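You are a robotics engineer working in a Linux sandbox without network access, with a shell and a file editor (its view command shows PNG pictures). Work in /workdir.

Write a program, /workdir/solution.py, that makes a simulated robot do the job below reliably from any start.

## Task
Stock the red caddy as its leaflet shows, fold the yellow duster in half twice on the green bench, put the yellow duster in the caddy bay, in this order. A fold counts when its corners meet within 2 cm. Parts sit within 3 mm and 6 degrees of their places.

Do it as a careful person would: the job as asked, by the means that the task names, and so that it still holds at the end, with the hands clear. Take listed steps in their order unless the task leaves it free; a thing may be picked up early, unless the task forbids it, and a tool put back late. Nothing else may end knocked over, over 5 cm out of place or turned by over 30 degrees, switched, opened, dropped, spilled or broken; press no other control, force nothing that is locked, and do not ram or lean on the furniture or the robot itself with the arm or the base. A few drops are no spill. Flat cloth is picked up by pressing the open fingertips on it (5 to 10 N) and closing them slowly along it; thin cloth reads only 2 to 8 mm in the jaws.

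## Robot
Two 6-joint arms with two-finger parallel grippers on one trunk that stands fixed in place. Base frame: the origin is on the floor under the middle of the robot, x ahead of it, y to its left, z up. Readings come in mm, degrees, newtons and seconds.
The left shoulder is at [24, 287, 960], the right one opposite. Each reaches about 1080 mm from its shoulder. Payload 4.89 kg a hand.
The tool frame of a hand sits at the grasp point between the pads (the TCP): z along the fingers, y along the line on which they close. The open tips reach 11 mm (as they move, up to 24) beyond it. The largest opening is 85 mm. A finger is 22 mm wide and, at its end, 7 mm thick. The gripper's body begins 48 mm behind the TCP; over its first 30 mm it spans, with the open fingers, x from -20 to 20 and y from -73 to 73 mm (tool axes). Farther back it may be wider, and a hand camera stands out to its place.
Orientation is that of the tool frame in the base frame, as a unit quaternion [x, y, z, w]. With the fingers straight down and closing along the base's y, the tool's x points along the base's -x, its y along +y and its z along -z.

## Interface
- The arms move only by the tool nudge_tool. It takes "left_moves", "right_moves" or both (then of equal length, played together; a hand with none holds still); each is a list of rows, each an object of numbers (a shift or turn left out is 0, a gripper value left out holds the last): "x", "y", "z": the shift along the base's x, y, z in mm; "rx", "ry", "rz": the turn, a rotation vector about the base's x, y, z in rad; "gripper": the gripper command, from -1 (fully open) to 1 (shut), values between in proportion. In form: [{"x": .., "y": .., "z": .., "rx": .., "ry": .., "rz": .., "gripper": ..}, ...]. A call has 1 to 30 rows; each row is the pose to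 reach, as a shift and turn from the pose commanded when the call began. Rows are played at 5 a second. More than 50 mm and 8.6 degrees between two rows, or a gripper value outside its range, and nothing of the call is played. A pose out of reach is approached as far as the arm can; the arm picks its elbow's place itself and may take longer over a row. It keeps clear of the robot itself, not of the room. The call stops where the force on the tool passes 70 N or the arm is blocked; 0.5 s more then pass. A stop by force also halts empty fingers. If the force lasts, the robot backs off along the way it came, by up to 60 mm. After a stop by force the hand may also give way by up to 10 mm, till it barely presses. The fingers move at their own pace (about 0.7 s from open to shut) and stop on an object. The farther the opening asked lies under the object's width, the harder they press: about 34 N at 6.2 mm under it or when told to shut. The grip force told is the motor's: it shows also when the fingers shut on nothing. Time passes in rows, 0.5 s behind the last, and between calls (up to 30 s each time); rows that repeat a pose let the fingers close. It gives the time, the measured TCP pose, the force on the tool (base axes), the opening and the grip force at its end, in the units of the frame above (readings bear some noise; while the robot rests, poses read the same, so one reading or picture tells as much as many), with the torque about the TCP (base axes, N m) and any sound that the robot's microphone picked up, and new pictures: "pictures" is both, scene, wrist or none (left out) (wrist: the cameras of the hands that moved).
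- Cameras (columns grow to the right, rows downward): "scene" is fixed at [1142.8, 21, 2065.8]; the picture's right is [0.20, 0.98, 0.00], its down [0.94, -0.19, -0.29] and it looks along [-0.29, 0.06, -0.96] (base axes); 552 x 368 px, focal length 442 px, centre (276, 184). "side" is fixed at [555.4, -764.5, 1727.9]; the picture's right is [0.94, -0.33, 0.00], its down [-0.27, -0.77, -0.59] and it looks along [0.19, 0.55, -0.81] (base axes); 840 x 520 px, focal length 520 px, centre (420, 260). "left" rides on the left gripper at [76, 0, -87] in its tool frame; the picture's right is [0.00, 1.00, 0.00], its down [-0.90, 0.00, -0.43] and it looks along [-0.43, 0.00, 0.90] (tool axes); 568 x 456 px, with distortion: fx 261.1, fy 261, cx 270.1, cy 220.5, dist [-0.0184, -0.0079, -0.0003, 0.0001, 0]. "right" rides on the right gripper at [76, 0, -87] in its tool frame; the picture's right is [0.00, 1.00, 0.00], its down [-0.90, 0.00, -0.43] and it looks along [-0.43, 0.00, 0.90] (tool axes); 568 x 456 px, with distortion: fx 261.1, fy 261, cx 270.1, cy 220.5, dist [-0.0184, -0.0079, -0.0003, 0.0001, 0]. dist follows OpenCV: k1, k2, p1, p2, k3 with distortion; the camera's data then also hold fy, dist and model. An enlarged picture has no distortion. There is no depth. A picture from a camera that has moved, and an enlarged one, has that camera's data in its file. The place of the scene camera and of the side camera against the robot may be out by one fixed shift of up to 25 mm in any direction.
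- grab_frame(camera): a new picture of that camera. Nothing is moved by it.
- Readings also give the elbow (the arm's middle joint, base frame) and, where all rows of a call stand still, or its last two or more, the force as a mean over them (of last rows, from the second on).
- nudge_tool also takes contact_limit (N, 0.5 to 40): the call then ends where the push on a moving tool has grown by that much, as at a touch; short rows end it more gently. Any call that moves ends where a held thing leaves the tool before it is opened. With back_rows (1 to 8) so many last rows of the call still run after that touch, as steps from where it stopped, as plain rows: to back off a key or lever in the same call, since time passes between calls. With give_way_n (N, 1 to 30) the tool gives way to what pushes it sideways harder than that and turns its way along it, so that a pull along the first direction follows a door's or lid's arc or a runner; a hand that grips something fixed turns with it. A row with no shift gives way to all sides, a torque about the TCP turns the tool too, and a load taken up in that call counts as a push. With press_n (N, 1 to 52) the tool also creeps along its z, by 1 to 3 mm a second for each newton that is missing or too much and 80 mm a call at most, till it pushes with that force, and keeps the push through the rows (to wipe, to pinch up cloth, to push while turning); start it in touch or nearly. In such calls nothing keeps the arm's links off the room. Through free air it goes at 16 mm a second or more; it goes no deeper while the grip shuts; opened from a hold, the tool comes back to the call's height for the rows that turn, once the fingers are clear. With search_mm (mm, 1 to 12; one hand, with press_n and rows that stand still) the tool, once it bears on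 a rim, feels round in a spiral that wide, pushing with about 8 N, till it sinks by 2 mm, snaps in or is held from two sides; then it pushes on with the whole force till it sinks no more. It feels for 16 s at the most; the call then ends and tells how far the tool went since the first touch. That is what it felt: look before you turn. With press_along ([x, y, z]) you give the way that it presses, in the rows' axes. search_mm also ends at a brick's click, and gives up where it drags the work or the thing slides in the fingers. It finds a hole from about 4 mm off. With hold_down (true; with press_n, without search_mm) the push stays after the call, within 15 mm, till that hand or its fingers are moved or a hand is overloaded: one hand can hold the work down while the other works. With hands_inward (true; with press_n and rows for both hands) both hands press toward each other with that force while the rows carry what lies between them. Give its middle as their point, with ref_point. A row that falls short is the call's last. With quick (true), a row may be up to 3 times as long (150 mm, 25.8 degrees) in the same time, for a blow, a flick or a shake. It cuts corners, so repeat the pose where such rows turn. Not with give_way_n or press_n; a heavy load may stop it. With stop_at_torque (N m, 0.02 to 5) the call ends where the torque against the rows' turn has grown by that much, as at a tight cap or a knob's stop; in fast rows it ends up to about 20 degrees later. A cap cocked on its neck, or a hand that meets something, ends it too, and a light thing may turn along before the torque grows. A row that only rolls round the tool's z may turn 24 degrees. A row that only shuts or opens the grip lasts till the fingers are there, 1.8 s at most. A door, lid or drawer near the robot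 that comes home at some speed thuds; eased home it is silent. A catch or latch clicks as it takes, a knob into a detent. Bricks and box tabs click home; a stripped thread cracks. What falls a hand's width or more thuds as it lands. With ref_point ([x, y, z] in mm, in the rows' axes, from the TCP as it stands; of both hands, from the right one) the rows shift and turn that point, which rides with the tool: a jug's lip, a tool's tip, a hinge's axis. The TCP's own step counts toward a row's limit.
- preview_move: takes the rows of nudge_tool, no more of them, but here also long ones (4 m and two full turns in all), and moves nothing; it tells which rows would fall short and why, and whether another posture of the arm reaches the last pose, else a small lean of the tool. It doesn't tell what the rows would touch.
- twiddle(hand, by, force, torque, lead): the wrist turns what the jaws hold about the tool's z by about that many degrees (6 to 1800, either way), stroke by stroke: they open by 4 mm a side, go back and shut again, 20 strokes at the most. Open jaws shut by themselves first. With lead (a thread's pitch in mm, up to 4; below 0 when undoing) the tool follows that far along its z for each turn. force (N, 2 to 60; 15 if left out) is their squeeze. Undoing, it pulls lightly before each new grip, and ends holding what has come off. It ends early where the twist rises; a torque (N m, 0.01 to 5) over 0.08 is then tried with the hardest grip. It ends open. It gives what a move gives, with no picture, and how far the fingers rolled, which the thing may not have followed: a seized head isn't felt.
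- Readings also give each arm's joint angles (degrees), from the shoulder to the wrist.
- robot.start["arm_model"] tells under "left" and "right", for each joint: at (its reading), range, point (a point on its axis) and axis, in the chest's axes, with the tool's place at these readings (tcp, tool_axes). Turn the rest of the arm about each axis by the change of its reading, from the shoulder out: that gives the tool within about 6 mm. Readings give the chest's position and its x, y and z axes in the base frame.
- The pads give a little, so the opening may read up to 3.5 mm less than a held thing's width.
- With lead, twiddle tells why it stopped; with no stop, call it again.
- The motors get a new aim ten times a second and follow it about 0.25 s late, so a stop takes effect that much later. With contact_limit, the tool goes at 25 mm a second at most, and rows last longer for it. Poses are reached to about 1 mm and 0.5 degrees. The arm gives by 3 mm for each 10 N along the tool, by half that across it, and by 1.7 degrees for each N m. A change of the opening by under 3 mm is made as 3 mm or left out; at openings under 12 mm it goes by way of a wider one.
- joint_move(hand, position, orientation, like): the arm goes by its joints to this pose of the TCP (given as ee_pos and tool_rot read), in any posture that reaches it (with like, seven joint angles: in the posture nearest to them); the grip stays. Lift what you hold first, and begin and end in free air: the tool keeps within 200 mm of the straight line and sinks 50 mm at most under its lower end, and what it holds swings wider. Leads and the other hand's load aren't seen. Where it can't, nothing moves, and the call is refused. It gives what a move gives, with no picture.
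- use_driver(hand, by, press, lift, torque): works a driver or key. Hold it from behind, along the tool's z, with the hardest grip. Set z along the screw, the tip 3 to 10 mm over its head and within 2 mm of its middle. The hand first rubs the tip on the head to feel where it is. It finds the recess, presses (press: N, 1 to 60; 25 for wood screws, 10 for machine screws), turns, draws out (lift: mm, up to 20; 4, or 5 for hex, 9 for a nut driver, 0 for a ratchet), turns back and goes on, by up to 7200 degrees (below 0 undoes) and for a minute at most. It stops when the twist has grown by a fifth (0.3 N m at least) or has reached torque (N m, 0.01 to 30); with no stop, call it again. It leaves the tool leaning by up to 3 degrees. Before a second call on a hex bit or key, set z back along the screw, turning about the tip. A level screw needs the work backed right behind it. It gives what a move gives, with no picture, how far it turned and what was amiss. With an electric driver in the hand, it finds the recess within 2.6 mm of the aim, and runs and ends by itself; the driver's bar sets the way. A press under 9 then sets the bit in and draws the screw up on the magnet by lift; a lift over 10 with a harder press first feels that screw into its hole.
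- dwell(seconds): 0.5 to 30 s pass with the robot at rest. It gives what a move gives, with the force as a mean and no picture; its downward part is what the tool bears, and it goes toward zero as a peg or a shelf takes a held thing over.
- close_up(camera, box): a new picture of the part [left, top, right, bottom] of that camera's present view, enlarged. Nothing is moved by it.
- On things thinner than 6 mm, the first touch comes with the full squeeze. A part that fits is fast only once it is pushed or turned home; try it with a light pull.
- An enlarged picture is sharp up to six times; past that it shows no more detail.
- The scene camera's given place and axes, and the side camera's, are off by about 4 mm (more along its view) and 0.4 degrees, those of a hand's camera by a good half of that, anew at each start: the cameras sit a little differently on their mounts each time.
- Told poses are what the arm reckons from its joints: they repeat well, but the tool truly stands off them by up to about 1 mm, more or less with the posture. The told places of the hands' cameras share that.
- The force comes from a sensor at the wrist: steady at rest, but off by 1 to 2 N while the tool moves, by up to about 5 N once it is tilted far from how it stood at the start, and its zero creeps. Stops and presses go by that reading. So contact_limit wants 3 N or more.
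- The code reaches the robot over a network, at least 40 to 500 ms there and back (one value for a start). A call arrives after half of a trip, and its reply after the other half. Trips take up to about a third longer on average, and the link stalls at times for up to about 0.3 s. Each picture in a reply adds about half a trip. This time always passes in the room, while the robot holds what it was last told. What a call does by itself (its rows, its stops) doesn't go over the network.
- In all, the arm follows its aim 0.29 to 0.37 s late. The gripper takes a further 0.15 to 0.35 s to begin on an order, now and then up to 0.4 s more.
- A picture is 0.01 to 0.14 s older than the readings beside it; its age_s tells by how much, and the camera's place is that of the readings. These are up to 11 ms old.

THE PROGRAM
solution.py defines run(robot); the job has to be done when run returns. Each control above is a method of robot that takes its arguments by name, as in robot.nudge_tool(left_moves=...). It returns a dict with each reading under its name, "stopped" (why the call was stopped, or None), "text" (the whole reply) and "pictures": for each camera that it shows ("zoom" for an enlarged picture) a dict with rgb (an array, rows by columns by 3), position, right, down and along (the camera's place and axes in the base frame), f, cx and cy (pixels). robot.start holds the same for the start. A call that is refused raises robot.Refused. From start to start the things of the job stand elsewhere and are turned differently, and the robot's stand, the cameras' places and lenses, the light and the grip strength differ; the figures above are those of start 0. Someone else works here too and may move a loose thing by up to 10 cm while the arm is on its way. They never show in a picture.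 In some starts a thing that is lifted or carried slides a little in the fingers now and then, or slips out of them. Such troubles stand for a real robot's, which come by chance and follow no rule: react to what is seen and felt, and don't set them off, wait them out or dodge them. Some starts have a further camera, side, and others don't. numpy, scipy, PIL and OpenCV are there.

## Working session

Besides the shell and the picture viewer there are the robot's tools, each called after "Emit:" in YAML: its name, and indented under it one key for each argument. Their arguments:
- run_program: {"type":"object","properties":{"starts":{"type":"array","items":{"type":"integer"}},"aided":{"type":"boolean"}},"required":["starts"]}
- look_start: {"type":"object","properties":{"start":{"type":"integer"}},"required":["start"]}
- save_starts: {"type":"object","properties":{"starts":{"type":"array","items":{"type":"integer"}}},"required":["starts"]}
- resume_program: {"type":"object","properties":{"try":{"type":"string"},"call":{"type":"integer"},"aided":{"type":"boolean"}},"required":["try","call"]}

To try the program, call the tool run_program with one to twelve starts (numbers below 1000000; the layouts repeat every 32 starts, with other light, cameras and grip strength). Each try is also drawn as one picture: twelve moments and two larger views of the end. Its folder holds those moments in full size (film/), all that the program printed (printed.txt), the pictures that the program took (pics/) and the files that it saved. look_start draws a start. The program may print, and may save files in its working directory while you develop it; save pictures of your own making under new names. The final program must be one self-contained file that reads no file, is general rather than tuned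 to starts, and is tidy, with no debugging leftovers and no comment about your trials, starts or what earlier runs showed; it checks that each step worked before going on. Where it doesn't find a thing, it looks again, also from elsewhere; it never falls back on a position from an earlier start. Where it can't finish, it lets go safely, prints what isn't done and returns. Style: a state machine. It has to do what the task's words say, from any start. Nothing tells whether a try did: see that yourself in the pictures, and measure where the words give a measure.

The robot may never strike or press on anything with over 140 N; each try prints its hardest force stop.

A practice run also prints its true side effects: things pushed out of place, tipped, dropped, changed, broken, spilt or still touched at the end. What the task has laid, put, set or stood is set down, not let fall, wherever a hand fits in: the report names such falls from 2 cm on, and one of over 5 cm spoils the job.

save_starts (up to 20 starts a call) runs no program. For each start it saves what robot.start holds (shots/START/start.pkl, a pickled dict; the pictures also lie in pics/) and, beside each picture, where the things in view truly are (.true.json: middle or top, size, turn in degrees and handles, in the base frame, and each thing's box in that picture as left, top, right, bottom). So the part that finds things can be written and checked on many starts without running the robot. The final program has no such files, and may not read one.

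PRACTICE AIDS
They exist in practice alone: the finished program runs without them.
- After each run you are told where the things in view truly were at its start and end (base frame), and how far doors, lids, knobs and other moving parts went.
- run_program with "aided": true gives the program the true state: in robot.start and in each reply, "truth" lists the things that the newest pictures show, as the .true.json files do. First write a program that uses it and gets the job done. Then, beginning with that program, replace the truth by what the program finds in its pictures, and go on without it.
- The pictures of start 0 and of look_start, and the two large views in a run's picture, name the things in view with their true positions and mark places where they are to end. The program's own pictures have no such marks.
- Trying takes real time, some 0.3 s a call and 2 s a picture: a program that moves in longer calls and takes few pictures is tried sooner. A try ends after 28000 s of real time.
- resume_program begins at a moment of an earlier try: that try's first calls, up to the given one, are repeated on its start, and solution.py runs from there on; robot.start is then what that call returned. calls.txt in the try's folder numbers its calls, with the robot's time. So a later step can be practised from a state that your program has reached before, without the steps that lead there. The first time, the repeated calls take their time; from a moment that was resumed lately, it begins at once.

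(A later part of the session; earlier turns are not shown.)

```bash
cd /workdir && cat exp/r2009.py; echo ------; cat exp/dbg.py; echo ------; cat exp/resume.py; echo -----; cat tools/res.py; echo ----; cat tools/st.py; echo ----; cat tools/judge.py
```

```text
_w=Workplace.__init__
def _wi(self,robot):
    _w(self,robot); self.greens={'left':bench_green(robot.start['pictures']['left'])}; self.greens['right']=self.greens['left']
Workplace.__init__=_wi
_c=Caddy(824,-290,0)
RESUME={(406.1,):('MEASURE_DUSTER',[dict(caddy=_c,bench=Bench((597,-590),0),stands={b:Stand(_c.seat(b),UP) for b in BOTTLES}),dict(seated=set(BOTTLES)),dict(folds=2,ruffled=True,loose_corner=45.0,last_place=np.array([698.,141,740]))])}
------


# ---- debugging wrapper
import json as _json, time as _time
np.set_printoptions(precision=1, suppress=True, linewidth=200)
_T={}; _LOG=[]; _S={'state':'start','trail':[]}; QUIET=globals().get('QUIET',1)
_pic=Rig.picture
def _picture(self,camera):
    p=_pic(self,camera)
    for t in self.reading.get('truth') or []: _T[t['name']]=t
    _LOG.append(dict(tag=camera+' '+_S['state'],truth=self.reading.get('truth'),clock=self.reading['clock'],mounts={s:_S['place'].mounts[s].tolist() for s in SIDES},pose={s:[self.pose(s).pos.tolist(),self.pose(s).rot.tolist(),self.opening(s)] for s in SIDES}))
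    _json.dump(_LOG,open('log.json','w')); return p
Rig.picture=_picture
def _note(*a):
    open('notes.txt','a').write(' '.join(str(x) for x in a)+'\n')
_play=Rig.play
def _playw(self,steps,**k):
    st=_play(self,steps,**k)
    if (st and not (_S['state']=='LOWER' and 'as was asked' in st) and not (_S['state']=='ALIGN' and 'left the tool' in st)) or 'search_mm' in k: _note('    stop',self.reading['clock'],list(k),st and st[11:90])
    if _S['state']=='LOWER' and 'stocking' in _S and ('press_n' in k or self.pose(_S['stocking'].plan.side).pos[2]-_S['stocking'].plan.place.pos[2]>4):
        p=_S['stocking'].plan; _note('    low',list(k),self.pose(p.side).pos-p.place.pos,self.reading[p.side+'_force'],self.opening(p.side))
    for s in steps:
        if not st and 'press_n' not in k and np.linalg.norm(self.pose(s).pos-steps[s][-1][0].pos)>8: _note('  !! short',s,self.pose(s).pos,steps[s][-1][0].pos,len(steps[s]),self.reading["text"][-420:].replace('\n',' / '))
    return st
Rig.play=_playw
def _cloth():
    t=_T.get('yellow duster')
    if not t: return ''
    c=np.array(t['own_corners']); D=lambda i,j: round(float(np.linalg.norm(c[i]-c[j])))
    return ' '.join('%d,%d,%d'%(p[0],p[1],p[2]-740) for p in c)+' top %d | %d %d | %d %d %d %d'%(t['top_z']-740,D(0,3),D(1,2),D(0,1),D(2,3),D(0,2),D(1,3))
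_fc=find_corner
def find_corner(view,guess,direction,radius):
    r=_fc(view,guess,direction,radius); t=_T.get('yellow duster')
    if t:
        c=np.array(t['own_corners']); _note('    corner',r if r is None else r[:2],'guess',guess[:2],'err',None if r is None else (r-c[np.argmin(np.linalg.norm(c-r,axis=1))])[:2],_cloth(),[_S['place'].rig.opening(s) for s in SIDES])
    return r
def _ser(o):
    if isinstance(o,np.ndarray): return 'np.array(%r)'%o.round(5).tolist()
    if isinstance(o,Bottle): return 'BOTTLES[%d]'%[b.name for b in BOTTLES].index(o.name)
    if isinstance(o,tuple) and hasattr(o,'_fields'): return '%s(%s)'%(type(o).__name__,','.join(map(_ser,o)))
    if isinstance(o,Caddy): return 'Caddy(*%r)'%o.place.tolist()
    if isinstance(o,Bench): return 'Bench(%r,%r)'%(o.corner.tolist(),float(o.heading))
    if isinstance(o,Sheet): return 'Sheet(%s)'%_ser(o.outline.round(1))
    if isinstance(o,dict): return ('Counter({%s})' if isinstance(o,Counter) else '{%s}')%','.join(_ser(k)+':'+_ser(v) for k,v in o.items())
    if isinstance(o,set): return 'set([%s])'%','.join(map(_ser,o))
    if isinstance(o,(list,tuple)): return '[%s]'%','.join(map(_ser,o))
    return repr(o.item() if isinstance(o,np.generic) else o)
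_ls=label_sense
def label_sense(b,st,v):
    r=_ls(b,st,v); _note('    label',b.name,round(r,2)); return r
_steps=steps_of
def steps_of(stocking,folding):
    place=stocking.place; rig=place.rig; _S['place']=place; _S['stocking']=stocking
    for t in rig.reading.get('truth') or []: _T[t['name']]=t
    _LOG.append(dict(tag='start',truth=rig.reading.get('truth') or []))
    S=_steps(stocking,folding)
    def wrap(st,f):
        def g():
            open('states.txt','a').write('%s\t%s\t%s\n'%(st.name,rig.reading['clock'],_ser([{k:v for k,v in vars(o).items() if k not in ('rig','place')} for o in (place,stocking,folding)])))
            c0=place.caddy; _S['state']=st.name; t0=_time.time(); n=None
            try:
                n=f(); return n
            except Exception as e:
                _note('  !!',type(e).__name__,e); raise
            finally:
                b=stocking.bottle; x=''
                if place.caddy is not c0 and st.value>2: _note('  !! caddy now',place.caddy.place)
                if st.value<=14 and b and st not in (State.CHOOSE_BOTTLE,State.INSPECT_RACK):
                    x=b.name[:5]; p=stocking.plan
                    if b in place.stands and b.name in _T: x+=' err %s tilt %s axis %s'%(middle_of(b,place.stands[b])-_T[b.name]['centre'],_T[b.name].get('tilt'),place.stands[b].axis.round(2).tolist())
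                    if p and st==State.HOVER: x+=' %s %s score %.1f'%(p.side,tuple(p.grasp),p.score)
                    if st==State.STOW: x+=''
                    if p and st in (State.GRASP,State.CARRY,State.LOWER,State.LET_GO): x+=' w %.1f off %s F %s'%(rig.opening(p.side),rig.pose(p.side).pos-p.place.pos,rig.reading[p.side+'_force'])
                if st==State.SURVEY and place.bench: x='caddy %s bench %s %.1f mounts %s %s '%(place.caddy.place,place.bench.corner[:2],place.bench.heading,place.mounts['right'],place.mounts['left'])+' '.join('%s %.1f'%(b.name[:3],span(s.foot,_T[b.name]['centre']) if b.name in _T else -1) for b,s in place.stands.items())
                if st in (State.SEARCH_DUSTER,State.MEASURE_DUSTER,State.INSPECT_BAY) and folding.sheet:
                    s=folding.sheet; x='%s hd %.1f %.0f x %.0f fill %.2f || %s'%(' '.join('%.0f,%.0f'%tuple(p[:2]) for p in s.corners),s.heading,s.length,s.width,s.area/s.length/s.width,_cloth())
                if st!=State.CHOOSE_BOTTLE: _note('%4.0f %3.0fs %d %s'%(rig.reading['clock'],_time.time()-t0,len(_LOG),st.name),x)
        return g
    S={k:v._replace(action=wrap(k,v.action)) for k,v in S.items()}
    if rig.reading['clock']>0.5:
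        key=min(RESUME,key=lambda k:abs(k[0]-rig.reading['clock'])); name,vals=RESUME[key]; _note('resumed',key,name,rig.reading['clock'])
        for o,v in zip((place,stocking,folding),vals): vars(o).update(v)
        first=S[State.FIND_CADDY]; S[State.FIND_CADDY]=first._replace(action=lambda:(S.__setitem__(State.FIND_CADDY,first),State[name])[1])
    if 'hook' in globals(): hook(S,stocking,folding,place)
    return S
_tf=Folding.take_by_faces
def _take(self):
    r=_tf(self); _note('    faces',[self.rig.opening(s) for s in SIDES]); return r
Folding.take_by_faces=_take
_pc=Folding.press_on_cloth
def _pcw(self,sides,opening,force):
    rig=self.rig; g=rig.grip; L=[]
    def grip(*a,**k):
        r=g(*a,**k); L.append(' '.join('%.0fN/%.0f'%(rig.push_down(s),lowest_point(rig.pose(s),opening)-740) for s in sides)); return r
    rig.grip=grip
    try: return _pc(self,sides,opening,force)
    finally:
        del rig.grip; _note('    press',' ; '.join(L))
Folding.press_on_cloth=_pcw
------

RESUME={
(309.4,'067_start59'):('PINCH_CORNERS',[{'greens':{'scene':np.array([4.057539939880371, 4.441229820251465, 4.0022101402282715]),'right':np.array([4.614999771118164, 5.02239990234375, 4.581930160522461]),'left':np.array([4.438799858093262, 4.83473014831543, 4.387569904327393]),'side':np.array([4.165420055389404, 4.544990062713623, 4.0850300788879395])},'mounts':{'left':np.array([0.67362, -0.68712, 2.21729, 0.0006, -0.02149, -0.29104]),'right':np.array([-0.63769, 1.1574, -0.46995, 0.30668, 0.04392, 0.16095])},'caddy':Caddy(*[873.390021565996, -90.50023622582974, -0.06459789304188401]),'bench':Bench([646.390021565996, -389.5002362258298, 740.0],0.0),'stands':{BOTTLES[2]:Stand(np.array([1014.62376, -60.65945, 743.8]),np.array([0.0, 0.0, 1.0])),BOTTLES[4]:Stand(np.array([1014.50876, -162.65939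, 743.8]),np.array([0.0, 0.0, 1.0])),BOTTLES[0]:Stand(np.array([1014.72974, 33.34049, 743.8]),np.array([0.0, 0.0, 1.0])),BOTTLES[5]:Stand(np.array([1014.449, -215.65935, 743.8]),np.array([0.0, 0.0, 1.0])),BOTTLES[3]:Stand(np.array([1014.56513, -112.65942, 743.8]),np.array([0.0, 0.0, 1.0])),BOTTLES[1]:Stand(np.array([1014.68013, -10.65948, 743.8]),np.array([0.0, 0.0, 1.0]))}},{'seated':set([BOTTLES[4],BOTTLES[5],BOTTLES[3],BOTTLES[0],BOTTLES[1],BOTTLES[2]]),'looks':Counter(),'vain_searches':0,'tried_spots':[],'bottle':BOTTLES[5],'plan':Plan(10.972818491589404,'right',Grasp(30,58,13.0,20.0),Pose(np.array([749.58315, 90.32371, 809.25833]),np.array([[0.62297, 0.69466, 0.35967], [0.60159, -0.71934, 0.34733], [0.5, -0.0, -0.86603]])),Pose(np.array([1011.199, -221.28852, 813.05833]),np.array([[0.43301, 0.86603, 0.25], [0.75, -0.5, 0.43301], [0.5, -0.0, -0.86603]])),Stand(np.array([1014.449, -215.65935, 743.8]),np.array([0.0, 0.0, 1.0]))),'held':Stand(np.array([-28.22812, 0.35016, 63.78006]),np.array([0.49378, 0.00182, -0.86958])),'last_place':np.array([1014.449, -215.65935, 781.8])},{'sheet':Sheet(np.array([[744.8, 177.0, 743.0], [743.3, 178.5, 743.0], [741.8, 178.5, 743.0], [741.8, 180.0, 743.0], [740.3, 181.5, 743.0], [740.3, 183.0, 743.0], [740.3, 184.5, 743.0], [738.8, 186.0, 743.0], [738.8, 187.5, 743.0], [738.8, 189.0, 743.0], [738.8, 190.5, 743.0], [737.3, 192.0, 743.0], [737.3, 193.5, 743.0], [737.3, 195.0, 743.0], [737.3, 196.5, 743.0], [735.8, 198.0, 743.0], [735.8, 199.5, 743.0], [735.8, 201.0, 743.0], [734.3, 202.5, 743.0], [734.3, 204.0, 743.0], [734.3, 205.5, 743.0], [734.3, 207.0, 743.0], [732.8, 208.5, 743.0], [732.8, 210.0, 743.0], [731.3, 211.5, 743.0], [731.3, 213.0, 743.0], [731.3, 214.5, 743.0], [731.3, 216.0, 743.0], [729.8, 217.5, 743.0], [729.8, 219.0, 743.0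], [729.8, 220.5, 743.0], [729.8, 222.0, 743.0], [728.3, 223.5, 743.0], [728.3, 225.0, 743.0], [728.3, 226.5, 743.0], [726.8, 228.0, 743.0], [726.8, 229.5, 743.0], [726.8, 231.0, 743.0], [726.8, 232.5, 743.0], [725.3, 234.0, 743.0], [725.3, 235.5, 743.0], [725.3, 237.0, 743.0], [725.3, 238.5, 743.0], [723.8, 240.0, 743.0], [723.8, 241.5, 743.0], [723.8, 243.0, 743.0], [722.3, 244.5, 743.0], [722.3, 246.0, 743.0], [722.3, 247.5, 743.0], [722.3, 249.0, 743.0], [720.8, 250.5, 743.0], [720.8, 252.0, 743.0], [720.8, 253.5, 743.0], [719.3, 255.0, 743.0], [719.3, 256.5, 743.0], [717.8, 258.0, 743.0], [716.3, 258.0, 743.0], [714.8, 258.0, 743.0], [713.3, 258.0, 743.0], [711.8, 258.0, 743.0], [710.3, 259.5, 743.0], [708.8, 261.0, 743.0], [707.3, 262.5, 743.0], [707.3, 264.0, 743.0], [705.8, 265.5, 743.0], [705.8, 267.0, 743.0], [705.8, 268.5, 743.0], [705.8, 270.0, 743.0], [705.8, 271.5, 743.0], [705.8, 273.0, 743.0], [705.8, 274.5, 743.0], [705.8, 276.0, 743.0], [705.8, 277.5, 743.0], [707.3, 279.0, 743.0], [707.3, 280.5, 743.0], [708.8, 282.0, 743.0], [708.8, 283.5, 743.0], [710.3, 285.0, 743.0], [710.3, 286.5, 743.0], [710.3, 288.0, 743.0], [708.8, 289.5, 743.0], [708.8, 291.0, 743.0], [708.8, 292.5, 743.0], [708.8, 294.0, 743.0], [708.8, 295.5, 743.0], [707.3, 297.0, 743.0], [707.3, 298.5, 743.0], [707.3, 300.0, 743.0], [707.3, 301.5, 743.0], [705.8, 303.0, 743.0], [705.8, 304.5, 743.0], [705.8, 306.0, 743.0], [704.3, 307.5, 743.0], [704.3, 309.0, 743.0], [704.3, 310.5, 743.0], [704.3, 312.0, 743.0], [702.8, 313.5, 743.0], [702.8, 315.0, 743.0], [702.8, 316.5, 743.0], [702.8, 318.0, 743.0], [701.3, 319.5, 743.0], [701.3, 321.0, 743.0], [699.8, 322.5, 743.0], [699.8, 324.0, 743.0], [699.8, 325.5, 743.0], [698.3, 327.0, 743.0], [698.3, 328.5, 743.0], [698.3, 330.0, 743.0], [698.3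, 331.5, 743.0], [698.3, 333.0, 743.0], [696.8, 334.5, 743.0], [696.8, 336.0, 743.0], [696.8, 337.5, 743.0], [695.3, 339.0, 743.0], [695.3, 340.5, 743.0], [695.3, 342.0, 743.0], [693.8, 343.5, 743.0], [693.8, 345.0, 743.0], [693.8, 346.5, 743.0], [692.3, 348.0, 743.0], [692.3, 349.5, 743.0], [692.3, 351.0, 743.0], [692.3, 352.5, 743.0], [690.8, 354.0, 743.0], [690.8, 355.5, 743.0], [690.8, 357.0, 743.0], [689.3, 358.5, 743.0], [689.3, 360.0, 743.0], [689.3, 361.5, 743.0], [687.8, 363.0, 743.0], [687.8, 364.5, 743.0], [687.8, 366.0, 743.0], [687.8, 367.5, 743.0], [686.3, 369.0, 743.0], [686.3, 370.5, 743.0], [686.3, 372.0, 743.0], [686.3, 373.5, 743.0], [684.8, 375.0, 743.0], [684.8, 376.5, 743.0], [684.8, 378.0, 743.0], [683.3, 379.5, 743.0], [683.3, 381.0, 743.0], [683.3, 382.5, 743.0], [683.3, 384.0, 743.0], [681.8, 385.5, 743.0], [681.8, 387.0, 743.0], [681.8, 388.5, 743.0], [680.3, 390.0, 743.0], [680.3, 391.5, 743.0], [680.3, 393.0, 743.0], [680.3, 394.5, 743.0], [678.8, 396.0, 743.0], [678.8, 397.5, 743.0], [678.8, 399.0, 743.0], [677.3, 400.5, 743.0], [677.3, 402.0, 743.0], [677.3, 403.5, 743.0], [675.8, 405.0, 743.0], [675.8, 406.5, 743.0], [675.8, 408.0, 743.0], [674.3, 409.5, 743.0], [674.3, 411.0, 743.0], [674.3, 412.5, 743.0], [674.3, 414.0, 743.0], [672.8, 415.5, 743.0], [672.8, 417.0, 743.0], [672.8, 418.5, 743.0], [672.8, 420.0, 743.0], [671.3, 421.5, 743.0], [671.3, 423.0, 743.0], [672.8, 424.5, 743.0], [672.8, 426.0, 743.0], [674.3, 427.5, 743.0], [675.8, 427.5, 743.0], [677.3, 427.5, 743.0], [678.8, 429.0, 743.0], [680.3, 429.0, 743.0], [681.8, 429.0, 743.0], [683.3, 430.5, 743.0], [684.8, 430.5, 743.0], [686.3, 430.5, 743.0], [687.8, 432.0, 743.0], [689.3, 432.0, 743.0], [690.8, 432.0, 743.0], [692.3, 433.5, 743.0], [693.8, 433.5, 743.0], [695.3, 433.5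, 743.0], [696.8, 435.0, 743.0], [698.3, 435.0, 743.0], [699.8, 435.0, 743.0], [701.3, 435.0, 743.0], [702.8, 436.5, 743.0], [704.3, 436.5, 743.0], [705.8, 436.5, 743.0], [707.3, 438.0, 743.0], [708.8, 438.0, 743.0], [710.3, 438.0, 743.0], [711.8, 439.5, 743.0], [713.3, 439.5, 743.0], [714.8, 439.5, 743.0], [716.3, 441.0, 743.0], [717.8, 441.0, 743.0], [719.3, 441.0, 743.0], [720.8, 442.5, 743.0], [722.3, 442.5, 743.0], [723.8, 442.5, 743.0], [725.3, 444.0, 743.0], [726.8, 444.0, 743.0], [728.3, 444.0, 743.0], [729.8, 445.5, 743.0], [731.3, 445.5, 743.0], [732.8, 445.5, 743.0], [734.3, 447.0, 743.0], [735.8, 447.0, 743.0], [737.3, 447.0, 743.0], [738.8, 448.5, 743.0], [740.3, 448.5, 743.0], [741.8, 448.5, 743.0], [743.3, 448.5, 743.0], [744.8, 450.0, 743.0], [746.3, 450.0, 743.0], [747.8, 451.5, 743.0], [749.3, 451.5, 743.0], [750.8, 451.5, 743.0], [752.3, 451.5, 743.0], [753.8, 453.0, 743.0], [755.3, 453.0, 743.0], [756.8, 454.5, 743.0], [758.3, 454.5, 743.0], [759.8, 454.5, 743.0], [761.3, 454.5, 743.0], [762.8, 456.0, 743.0], [764.3, 456.0, 743.0], [765.8, 456.0, 743.0], [767.3, 457.5, 743.0], [768.8, 457.5, 743.0], [770.3, 457.5, 743.0], [771.8, 459.0, 743.0], [773.3, 459.0, 743.0], [774.8, 459.0, 743.0], [776.3, 460.5, 743.0], [777.8, 460.5, 743.0], [779.3, 460.5, 743.0], [780.8, 462.0, 743.0], [782.3, 462.0, 743.0], [783.8, 462.0, 743.0], [785.3, 462.0, 743.0], [786.8, 463.5, 743.0], [788.3, 463.5, 743.0], [789.8, 463.5, 743.0], [791.3, 465.0, 743.0], [792.8, 465.0, 743.0], [794.3, 466.5, 743.0], [795.8, 466.5, 743.0], [797.3, 466.5, 743.0], [798.8, 466.5, 743.0], [800.3, 468.0, 743.0], [801.8, 468.0, 743.0], [803.3, 468.0, 743.0], [804.8, 469.5, 743.0], [806.3, 469.5, 743.0], [807.8, 469.5, 743.0], [809.3, 471.0, 743.0], [810.8, 471.0, 743.0], [812.3, 471.0, 743.0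], [813.8, 472.5, 743.0], [815.3, 472.5, 743.0], [816.8, 472.5, 743.0], [818.3, 474.0, 743.0], [819.8, 474.0, 743.0], [821.3, 475.5, 743.0], [822.8, 475.5, 743.0], [824.3, 475.5, 743.0], [825.8, 475.5, 743.0], [827.3, 477.0, 743.0], [828.8, 477.0, 743.0], [830.3, 478.5, 743.0], [831.8, 478.5, 743.0], [833.3, 478.5, 743.0], [834.8, 478.5, 743.0], [836.3, 480.0, 743.0], [837.8, 480.0, 743.0], [839.3, 481.5, 743.0], [840.8, 481.5, 743.0], [842.3, 481.5, 743.0], [843.8, 483.0, 743.0], [845.3, 483.0, 743.0], [846.8, 483.0, 743.0], [848.3, 484.5, 743.0], [849.8, 484.5, 743.0], [851.3, 484.5, 743.0], [852.8, 486.0, 743.0], [854.3, 486.0, 743.0], [855.8, 486.0, 743.0], [857.3, 487.5, 743.0], [858.8, 487.5, 743.0], [860.3, 489.0, 743.0], [861.8, 489.0, 743.0], [863.3, 489.0, 743.0], [864.8, 490.5, 743.0], [866.3, 490.5, 743.0], [867.8, 492.0, 743.0], [869.3, 492.0, 743.0], [870.8, 492.0, 743.0], [872.3, 492.0, 743.0], [873.8, 493.5, 743.0], [875.3, 493.5, 743.0], [876.8, 495.0, 743.0], [878.3, 495.0, 743.0], [879.8, 496.5, 743.0], [881.3, 496.5, 743.0], [882.8, 496.5, 743.0], [884.3, 498.0, 743.0], [885.8, 498.0, 743.0], [887.3, 499.5, 743.0], [888.8, 499.5, 743.0], [890.3, 499.5, 743.0], [891.8, 499.5, 743.0], [893.3, 501.0, 743.0], [894.8, 501.0, 743.0], [896.3, 502.5, 743.0], [897.8, 502.5, 743.0], [899.3, 502.5, 743.0], [900.8, 504.0, 743.0], [902.3, 504.0, 743.0], [903.8, 504.0, 743.0], [905.3, 505.5, 743.0], [906.8, 505.5, 743.0], [908.3, 505.5, 743.0], [909.8, 507.0, 743.0], [911.3, 507.0, 743.0], [912.8, 508.5, 743.0], [914.3, 508.5, 743.0], [915.8, 508.5, 743.0], [917.3, 510.0, 743.0], [918.8, 510.0, 743.0], [920.3, 510.0, 743.0], [921.8, 511.5, 743.0], [923.3, 511.5, 743.0], [924.8, 513.0, 743.0], [926.3, 513.0, 743.0], [927.8, 513.0, 743.0], [929.3, 514.5, 743.0], [930.8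, 514.5, 743.0], [932.3, 516.0, 743.0], [933.8, 516.0, 743.0], [935.3, 516.0, 743.0], [936.8, 517.5, 743.0], [938.3, 517.5, 743.0], [939.8, 517.5, 743.0], [941.3, 519.0, 743.0], [942.8, 519.0, 743.0], [944.3, 519.0, 743.0], [945.8, 520.5, 743.0], [947.3, 520.5, 743.0], [948.8, 519.0, 743.0], [950.3, 519.0, 743.0], [951.8, 517.5, 743.0], [951.8, 516.0, 743.0], [951.8, 514.5, 743.0], [953.3, 513.0, 743.0], [953.3, 511.5, 743.0], [954.8, 510.0, 743.0], [954.8, 508.5, 743.0], [954.8, 507.0, 743.0], [956.3, 505.5, 743.0], [956.3, 504.0, 743.0], [956.3, 502.5, 743.0], [956.3, 501.0, 743.0], [957.8, 499.5, 743.0], [957.8, 498.0, 743.0], [957.8, 496.5, 743.0], [959.3, 495.0, 743.0], [959.3, 493.5, 743.0], [959.3, 492.0, 743.0], [959.3, 490.5, 743.0], [960.8, 489.0, 743.0], [960.8, 487.5, 743.0], [960.8, 486.0, 743.0], [962.3, 484.5, 743.0], [962.3, 483.0, 743.0], [962.3, 481.5, 743.0], [963.8, 480.0, 743.0], [963.8, 478.5, 743.0], [963.8, 477.0, 743.0], [965.3, 475.5, 743.0], [965.3, 474.0, 743.0], [965.3, 472.5, 743.0], [965.3, 471.0, 743.0], [966.8, 469.5, 743.0], [966.8, 468.0, 743.0], [966.8, 466.5, 743.0], [968.3, 465.0, 743.0], [968.3, 463.5, 743.0], [968.3, 462.0, 743.0], [968.3, 460.5, 743.0], [969.8, 459.0, 743.0], [969.8, 457.5, 743.0], [969.8, 456.0, 743.0], [969.8, 454.5, 743.0], [971.3, 453.0, 743.0], [971.3, 451.5, 743.0], [971.3, 450.0, 743.0], [972.8, 448.5, 743.0], [972.8, 447.0, 743.0], [972.8, 445.5, 743.0], [972.8, 444.0, 743.0], [974.3, 442.5, 743.0], [974.3, 441.0, 743.0], [974.3, 439.5, 743.0], [974.3, 438.0, 743.0], [975.8, 436.5, 743.0], [975.8, 435.0, 743.0], [975.8, 433.5, 743.0], [977.3, 432.0, 743.0], [977.3, 430.5, 743.0], [977.3, 429.0, 743.0], [977.3, 427.5, 743.0], [978.8, 426.0, 743.0], [978.8, 424.5, 743.0], [980.3, 423.0, 743.0], [980.3, 421.5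, 743.0], [980.3, 420.0, 743.0], [980.3, 418.5, 743.0], [981.8, 417.0, 743.0], [981.8, 415.5, 743.0], [981.8, 414.0, 743.0], [983.3, 412.5, 743.0], [983.3, 411.0, 743.0], [983.3, 409.5, 743.0], [983.3, 408.0, 743.0], [984.8, 406.5, 743.0], [984.8, 405.0, 743.0], [984.8, 403.5, 743.0], [984.8, 402.0, 743.0], [986.3, 400.5, 743.0], [986.3, 399.0, 743.0], [986.3, 397.5, 743.0], [987.8, 396.0, 743.0], [987.8, 394.5, 743.0], [987.8, 393.0, 743.0], [987.8, 391.5, 743.0], [989.3, 390.0, 743.0], [989.3, 388.5, 743.0], [989.3, 387.0, 743.0], [990.8, 385.5, 743.0], [990.8, 384.0, 743.0], [992.3, 382.5, 743.0], [992.3, 381.0, 743.0], [992.3, 379.5, 743.0], [993.8, 378.0, 743.0], [993.8, 376.5, 743.0], [993.8, 375.0, 743.0], [995.3, 373.5, 743.0], [995.3, 372.0, 743.0], [995.3, 370.5, 743.0], [995.3, 369.0, 743.0], [996.8, 367.5, 743.0], [996.8, 366.0, 743.0], [996.8, 364.5, 743.0], [996.8, 363.0, 743.0], [998.3, 361.5, 743.0], [998.3, 360.0, 743.0], [998.3, 358.5, 743.0], [998.3, 357.0, 743.0], [999.8, 355.5, 743.0], [999.8, 354.0, 743.0], [999.8, 352.5, 743.0], [1001.3, 351.0, 743.0], [1001.3, 349.5, 743.0], [1001.3, 348.0, 743.0], [1001.3, 346.5, 743.0], [1002.8, 345.0, 743.0], [1002.8, 343.5, 743.0], [1002.8, 342.0, 743.0], [1004.3, 340.5, 743.0], [1004.3, 339.0, 743.0], [1004.3, 337.5, 743.0], [1004.3, 336.0, 743.0], [1005.8, 334.5, 743.0], [1005.8, 333.0, 743.0], [1005.8, 331.5, 743.0], [1005.8, 330.0, 743.0], [1007.3, 328.5, 743.0], [1007.3, 327.0, 743.0], [1007.3, 325.5, 743.0], [1007.3, 324.0, 743.0], [1008.8, 322.5, 743.0], [1008.8, 321.0, 743.0], [1008.8, 319.5, 743.0], [1008.8, 318.0, 743.0], [1010.3, 316.5, 743.0], [1010.3, 315.0, 743.0], [1010.3, 313.5, 743.0], [1010.3, 312.0, 743.0], [1011.8, 310.5, 743.0], [1011.8, 309.0, 743.0], [1011.8, 307.5, 743.0], [1013.3, 306.0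, 743.0], [1013.3, 304.5, 743.0], [1013.3, 303.0, 743.0], [1013.3, 301.5, 743.0], [1014.8, 300.0, 743.0], [1014.8, 298.5, 743.0], [1014.8, 297.0, 743.0], [1014.8, 295.5, 743.0], [1016.3, 294.0, 743.0], [1016.3, 292.5, 743.0], [1016.3, 291.0, 743.0], [1017.8, 289.5, 743.0], [1017.8, 288.0, 743.0], [1017.8, 286.5, 743.0], [1017.8, 285.0, 743.0], [1019.3, 283.5, 743.0], [1019.3, 282.0, 743.0], [1019.3, 280.5, 743.0], [1019.3, 279.0, 743.0], [1020.8, 277.5, 743.0], [1020.8, 276.0, 743.0], [1020.8, 274.5, 743.0], [1022.3, 273.0, 743.0], [1022.3, 271.5, 743.0], [1022.3, 270.0, 743.0], [1022.3, 268.5, 743.0], [1023.8, 267.0, 743.0], [1023.8, 265.5, 743.0], [1023.8, 264.0, 743.0], [1023.8, 262.5, 743.0], [1025.3, 261.0, 743.0], [1025.3, 259.5, 743.0], [1025.3, 258.0, 743.0], [1026.8, 256.5, 743.0], [1026.8, 255.0, 743.0], [1026.8, 253.5, 743.0], [1028.3, 252.0, 743.0], [1028.3, 250.5, 743.0], [1028.3, 249.0, 743.0], [1028.3, 247.5, 743.0], [1028.3, 246.0, 743.0], [1029.8, 244.5, 743.0], [1029.8, 243.0, 743.0], [1029.8, 241.5, 743.0], [1029.8, 240.0, 743.0], [1029.8, 238.5, 743.0], [1028.3, 237.0, 743.0], [1026.8, 235.5, 743.0], [1025.3, 235.5, 743.0], [1023.8, 234.0, 743.0], [1022.3, 234.0, 743.0], [1020.8, 234.0, 743.0], [1019.3, 234.0, 743.0], [1017.8, 232.5, 743.0], [1016.3, 232.5, 743.0], [1014.8, 232.5, 743.0], [1013.3, 232.5, 743.0], [1011.8, 232.5, 743.0], [1010.3, 231.0, 743.0], [1008.8, 231.0, 743.0], [1007.3, 231.0, 743.0], [1005.8, 231.0, 743.0], [1004.3, 231.0, 743.0], [1002.8, 231.0, 743.0], [1001.3, 231.0, 743.0], [999.8, 229.5, 743.0], [998.3, 229.5, 743.0], [996.8, 229.5, 743.0], [995.3, 229.5, 743.0], [993.8, 229.5, 743.0], [992.3, 228.0, 743.0], [990.8, 228.0, 743.0], [989.3, 228.0, 743.0], [987.8, 228.0, 743.0], [986.3, 228.0, 743.0], [984.8, 226.5, 743.0], [983.3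, 226.5, 743.0], [981.8, 226.5, 743.0], [980.3, 226.5, 743.0], [978.8, 226.5, 743.0], [977.3, 225.0, 743.0], [975.8, 225.0, 743.0], [974.3, 225.0, 743.0], [972.8, 225.0, 743.0], [971.3, 225.0, 743.0], [969.8, 225.0, 743.0], [968.3, 223.5, 743.0], [966.8, 223.5, 743.0], [965.3, 223.5, 743.0], [963.8, 223.5, 743.0], [962.3, 223.5, 743.0], [960.8, 222.0, 743.0], [959.3, 222.0, 743.0], [957.8, 222.0, 743.0], [956.3, 222.0, 743.0], [954.8, 222.0, 743.0], [953.3, 220.5, 743.0], [951.8, 220.5, 743.0], [950.3, 220.5, 743.0], [948.8, 220.5, 743.0], [947.3, 220.5, 743.0], [945.8, 219.0, 743.0], [944.3, 219.0, 743.0], [942.8, 219.0, 743.0], [941.3, 219.0, 743.0], [939.8, 219.0, 743.0], [938.3, 219.0, 743.0], [936.8, 219.0, 743.0], [935.3, 217.5, 743.0], [933.8, 217.5, 743.0], [932.3, 217.5, 743.0], [930.8, 217.5, 743.0], [929.3, 217.5, 743.0], [927.8, 216.0, 743.0], [926.3, 216.0, 743.0], [924.8, 216.0, 743.0], [923.3, 216.0, 743.0], [921.8, 214.5, 743.0], [920.3, 214.5, 743.0], [918.8, 214.5, 743.0], [917.3, 214.5, 743.0], [915.8, 213.0, 743.0], [914.3, 213.0, 743.0], [912.8, 213.0, 743.0], [911.3, 213.0, 743.0], [909.8, 211.5, 743.0], [908.3, 211.5, 743.0], [906.8, 211.5, 743.0], [905.3, 211.5, 743.0], [903.8, 211.5, 743.0], [902.3, 210.0, 743.0], [900.8, 210.0, 743.0], [899.3, 210.0, 743.0], [897.8, 210.0, 743.0], [896.3, 210.0, 743.0], [894.8, 208.5, 743.0], [893.3, 208.5, 743.0], [891.8, 208.5, 743.0], [890.3, 208.5, 743.0], [888.8, 208.5, 743.0], [887.3, 207.0, 743.0], [885.8, 207.0, 743.0], [884.3, 207.0, 743.0], [882.8, 207.0, 743.0], [881.3, 205.5, 743.0], [879.8, 205.5, 743.0], [878.3, 205.5, 743.0], [876.8, 205.5, 743.0], [875.3, 204.0, 743.0], [873.8, 204.0, 743.0], [872.3, 204.0, 743.0], [870.8, 202.5, 743.0], [869.3, 202.5, 743.0], [867.8, 202.5, 743.0], [866.3, 202.5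, 743.0], [864.8, 202.5, 743.0], [863.3, 201.0, 743.0], [861.8, 201.0, 743.0], [860.3, 201.0, 743.0], [858.8, 201.0, 743.0], [857.3, 201.0, 743.0], [855.8, 199.5, 743.0], [854.3, 199.5, 743.0], [852.8, 199.5, 743.0], [851.3, 199.5, 743.0], [849.8, 198.0, 743.0], [848.3, 198.0, 743.0], [846.8, 198.0, 743.0], [845.3, 198.0, 743.0], [843.8, 196.5, 743.0], [842.3, 196.5, 743.0], [840.8, 196.5, 743.0], [839.3, 196.5, 743.0], [837.8, 195.0, 743.0], [836.3, 195.0, 743.0], [834.8, 195.0, 743.0], [833.3, 195.0, 743.0], [831.8, 193.5, 743.0], [830.3, 193.5, 743.0], [828.8, 193.5, 743.0], [827.3, 193.5, 743.0], [825.8, 192.0, 743.0], [824.3, 192.0, 743.0], [822.8, 192.0, 743.0], [821.3, 192.0, 743.0], [819.8, 192.0, 743.0], [818.3, 192.0, 743.0], [816.8, 190.5, 743.0], [815.3, 190.5, 743.0], [813.8, 190.5, 743.0], [812.3, 190.5, 743.0], [810.8, 190.5, 743.0], [809.3, 189.0, 743.0], [807.8, 189.0, 743.0], [806.3, 189.0, 743.0], [804.8, 189.0, 743.0], [803.3, 189.0, 743.0], [801.8, 187.5, 743.0], [800.3, 187.5, 743.0], [798.8, 187.5, 743.0], [797.3, 187.5, 743.0], [795.8, 187.5, 743.0], [794.3, 186.0, 743.0], [792.8, 186.0, 743.0], [791.3, 184.5, 743.0], [789.8, 184.5, 743.0], [788.3, 184.5, 743.0], [786.8, 184.5, 743.0], [785.3, 184.5, 743.0], [783.8, 184.5, 743.0], [782.3, 184.5, 743.0], [780.8, 183.0, 743.0], [779.3, 183.0, 743.0], [777.8, 183.0, 743.0], [776.3, 183.0, 743.0], [774.8, 181.5, 743.0], [773.3, 181.5, 743.0], [771.8, 181.5, 743.0], [770.3, 181.5, 743.0], [768.8, 181.5, 743.0], [767.3, 181.5, 743.0], [765.8, 180.0, 743.0], [764.3, 180.0, 743.0], [762.8, 180.0, 743.0], [761.3, 178.5, 743.0], [759.8, 178.5, 743.0], [758.3, 178.5, 743.0], [756.8, 178.5, 743.0], [755.3, 178.5, 743.0], [753.8, 178.5, 743.0], [752.3, 177.0, 743.0], [750.8, 177.0, 743.0], [749.3, 177.0, 743.0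], [747.8, 177.0, 743.0], [746.3, 177.0, 743.0]])),'last_place':np.array([848.65348, 339.98878, 740.0]),'loose_corner':None,'folds':0,'shoves':0,'flat_length':0.0,'stowed':False}]),
}
-----
"""res.py run_start:STATE[:n] ... -> writes exp/resume.py, prints the calls to resume at"""
import sys,re
out='\nRESUME={\n'
for a in sys.argv[1:]:
    run,name,*n=a.split(':'); d='/workdir/runs/'+run
    rows=[l.rstrip('\n').split('\t') for l in open(d+'/states.txt')]; r=[r for r in rows if r[0]==name][int(n[0]) if n else 0]
    calls=[l.split() for l in open(d+'/calls.txt')]; c=min(calls,key=lambda c:abs(float(c[1])-float(r[1])))
    print(run,'call',c[0],c[1],r[1]); out+='(%s,%r):(%r,%s),\n'%(r[1],run,name,re.sub(r"'looks':Counter\(\{.*?\}\)","'looks':Counter()",r[2]))
open('/workdir/exp/resume.py','w').write(out+'}\n')
----
"""st.py runs : corners (depth,z) before STOW, jaw readings, end gap"""
import sys,glob,re,json
import numpy as np
R=[]
for run in sys.argv[1:]:
  for d in sorted(glob.glob('/workdir/runs/%s*'%run)):
    try: L=open(d+'/notes.txt').read().split('\n')
    except: continue
    last=None; faces=None; n=0
    for l in L:
        if 'faces' in l: faces=l.strip()[6:]; pre=last
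        m=re.match(r' *(\d+) +\d+s \d+ (\w+) ?(.*)',l)
        if not m or '||' not in l or 'top' not in l: continue
        x=m.group(3); c=np.array([[int(v) for v in p.split(',')] for p in x.split('||')[1].split('top')[0].split()])
        if m.group(2)=='INSPECT_BAY' and faces:
            edge=597 if pre[0][:,0].mean()<610 else 647
            mx=round(max(np.linalg.norm(a-b) for a in c for b in c))
            R.append((pre[0][3][0]-edge,'%-14s seen %s | %s | jaws %s END %d'%(d.split('/')[-1],[int(p.split(',')[0])-edge for p in pre[1].split()[:2]],' '.join('%d,%d'%(p[0]-edge,p[2]) for p in pre[0]),faces,mx))); break
        last=(c,x)
for r in sorted(R): print(r[1])
----
"""judge.py < pasted reply : end errors"""
import re,sys,json
import numpy as np
H=dict(zip(["oil dropper","thread locker","grease pot","sealant stick","leak tester","graphite puffer"],[(124,795),(80,779),(30,771),(-22,781),(-72,791),(-125,782)]))
for l in sys.stdin:
    if l.startswith('start'): print(l.split(':')[0],end=' ')
    if 'at the end' not in l: continue
    bay=np.array(json.loads(re.search(r'caddy bay top (\[.*?\])',l).group(1)))
    e=[np.linalg.norm(np.array(json.loads(re.search(n+r' middle (\[.*?\])',l).group(1)))-[bay[0]+141.5,bay[1]+v,z]) for n,(v,z) in H.items()]
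    c=np.array(json.loads(re.search(r'corners (\[\[.*?\]\])',l).group(1)))
    print('bottles %.1f corners %.0f'%(max(e),max(np.linalg.norm(a-b) for a in c for b in c)))
```

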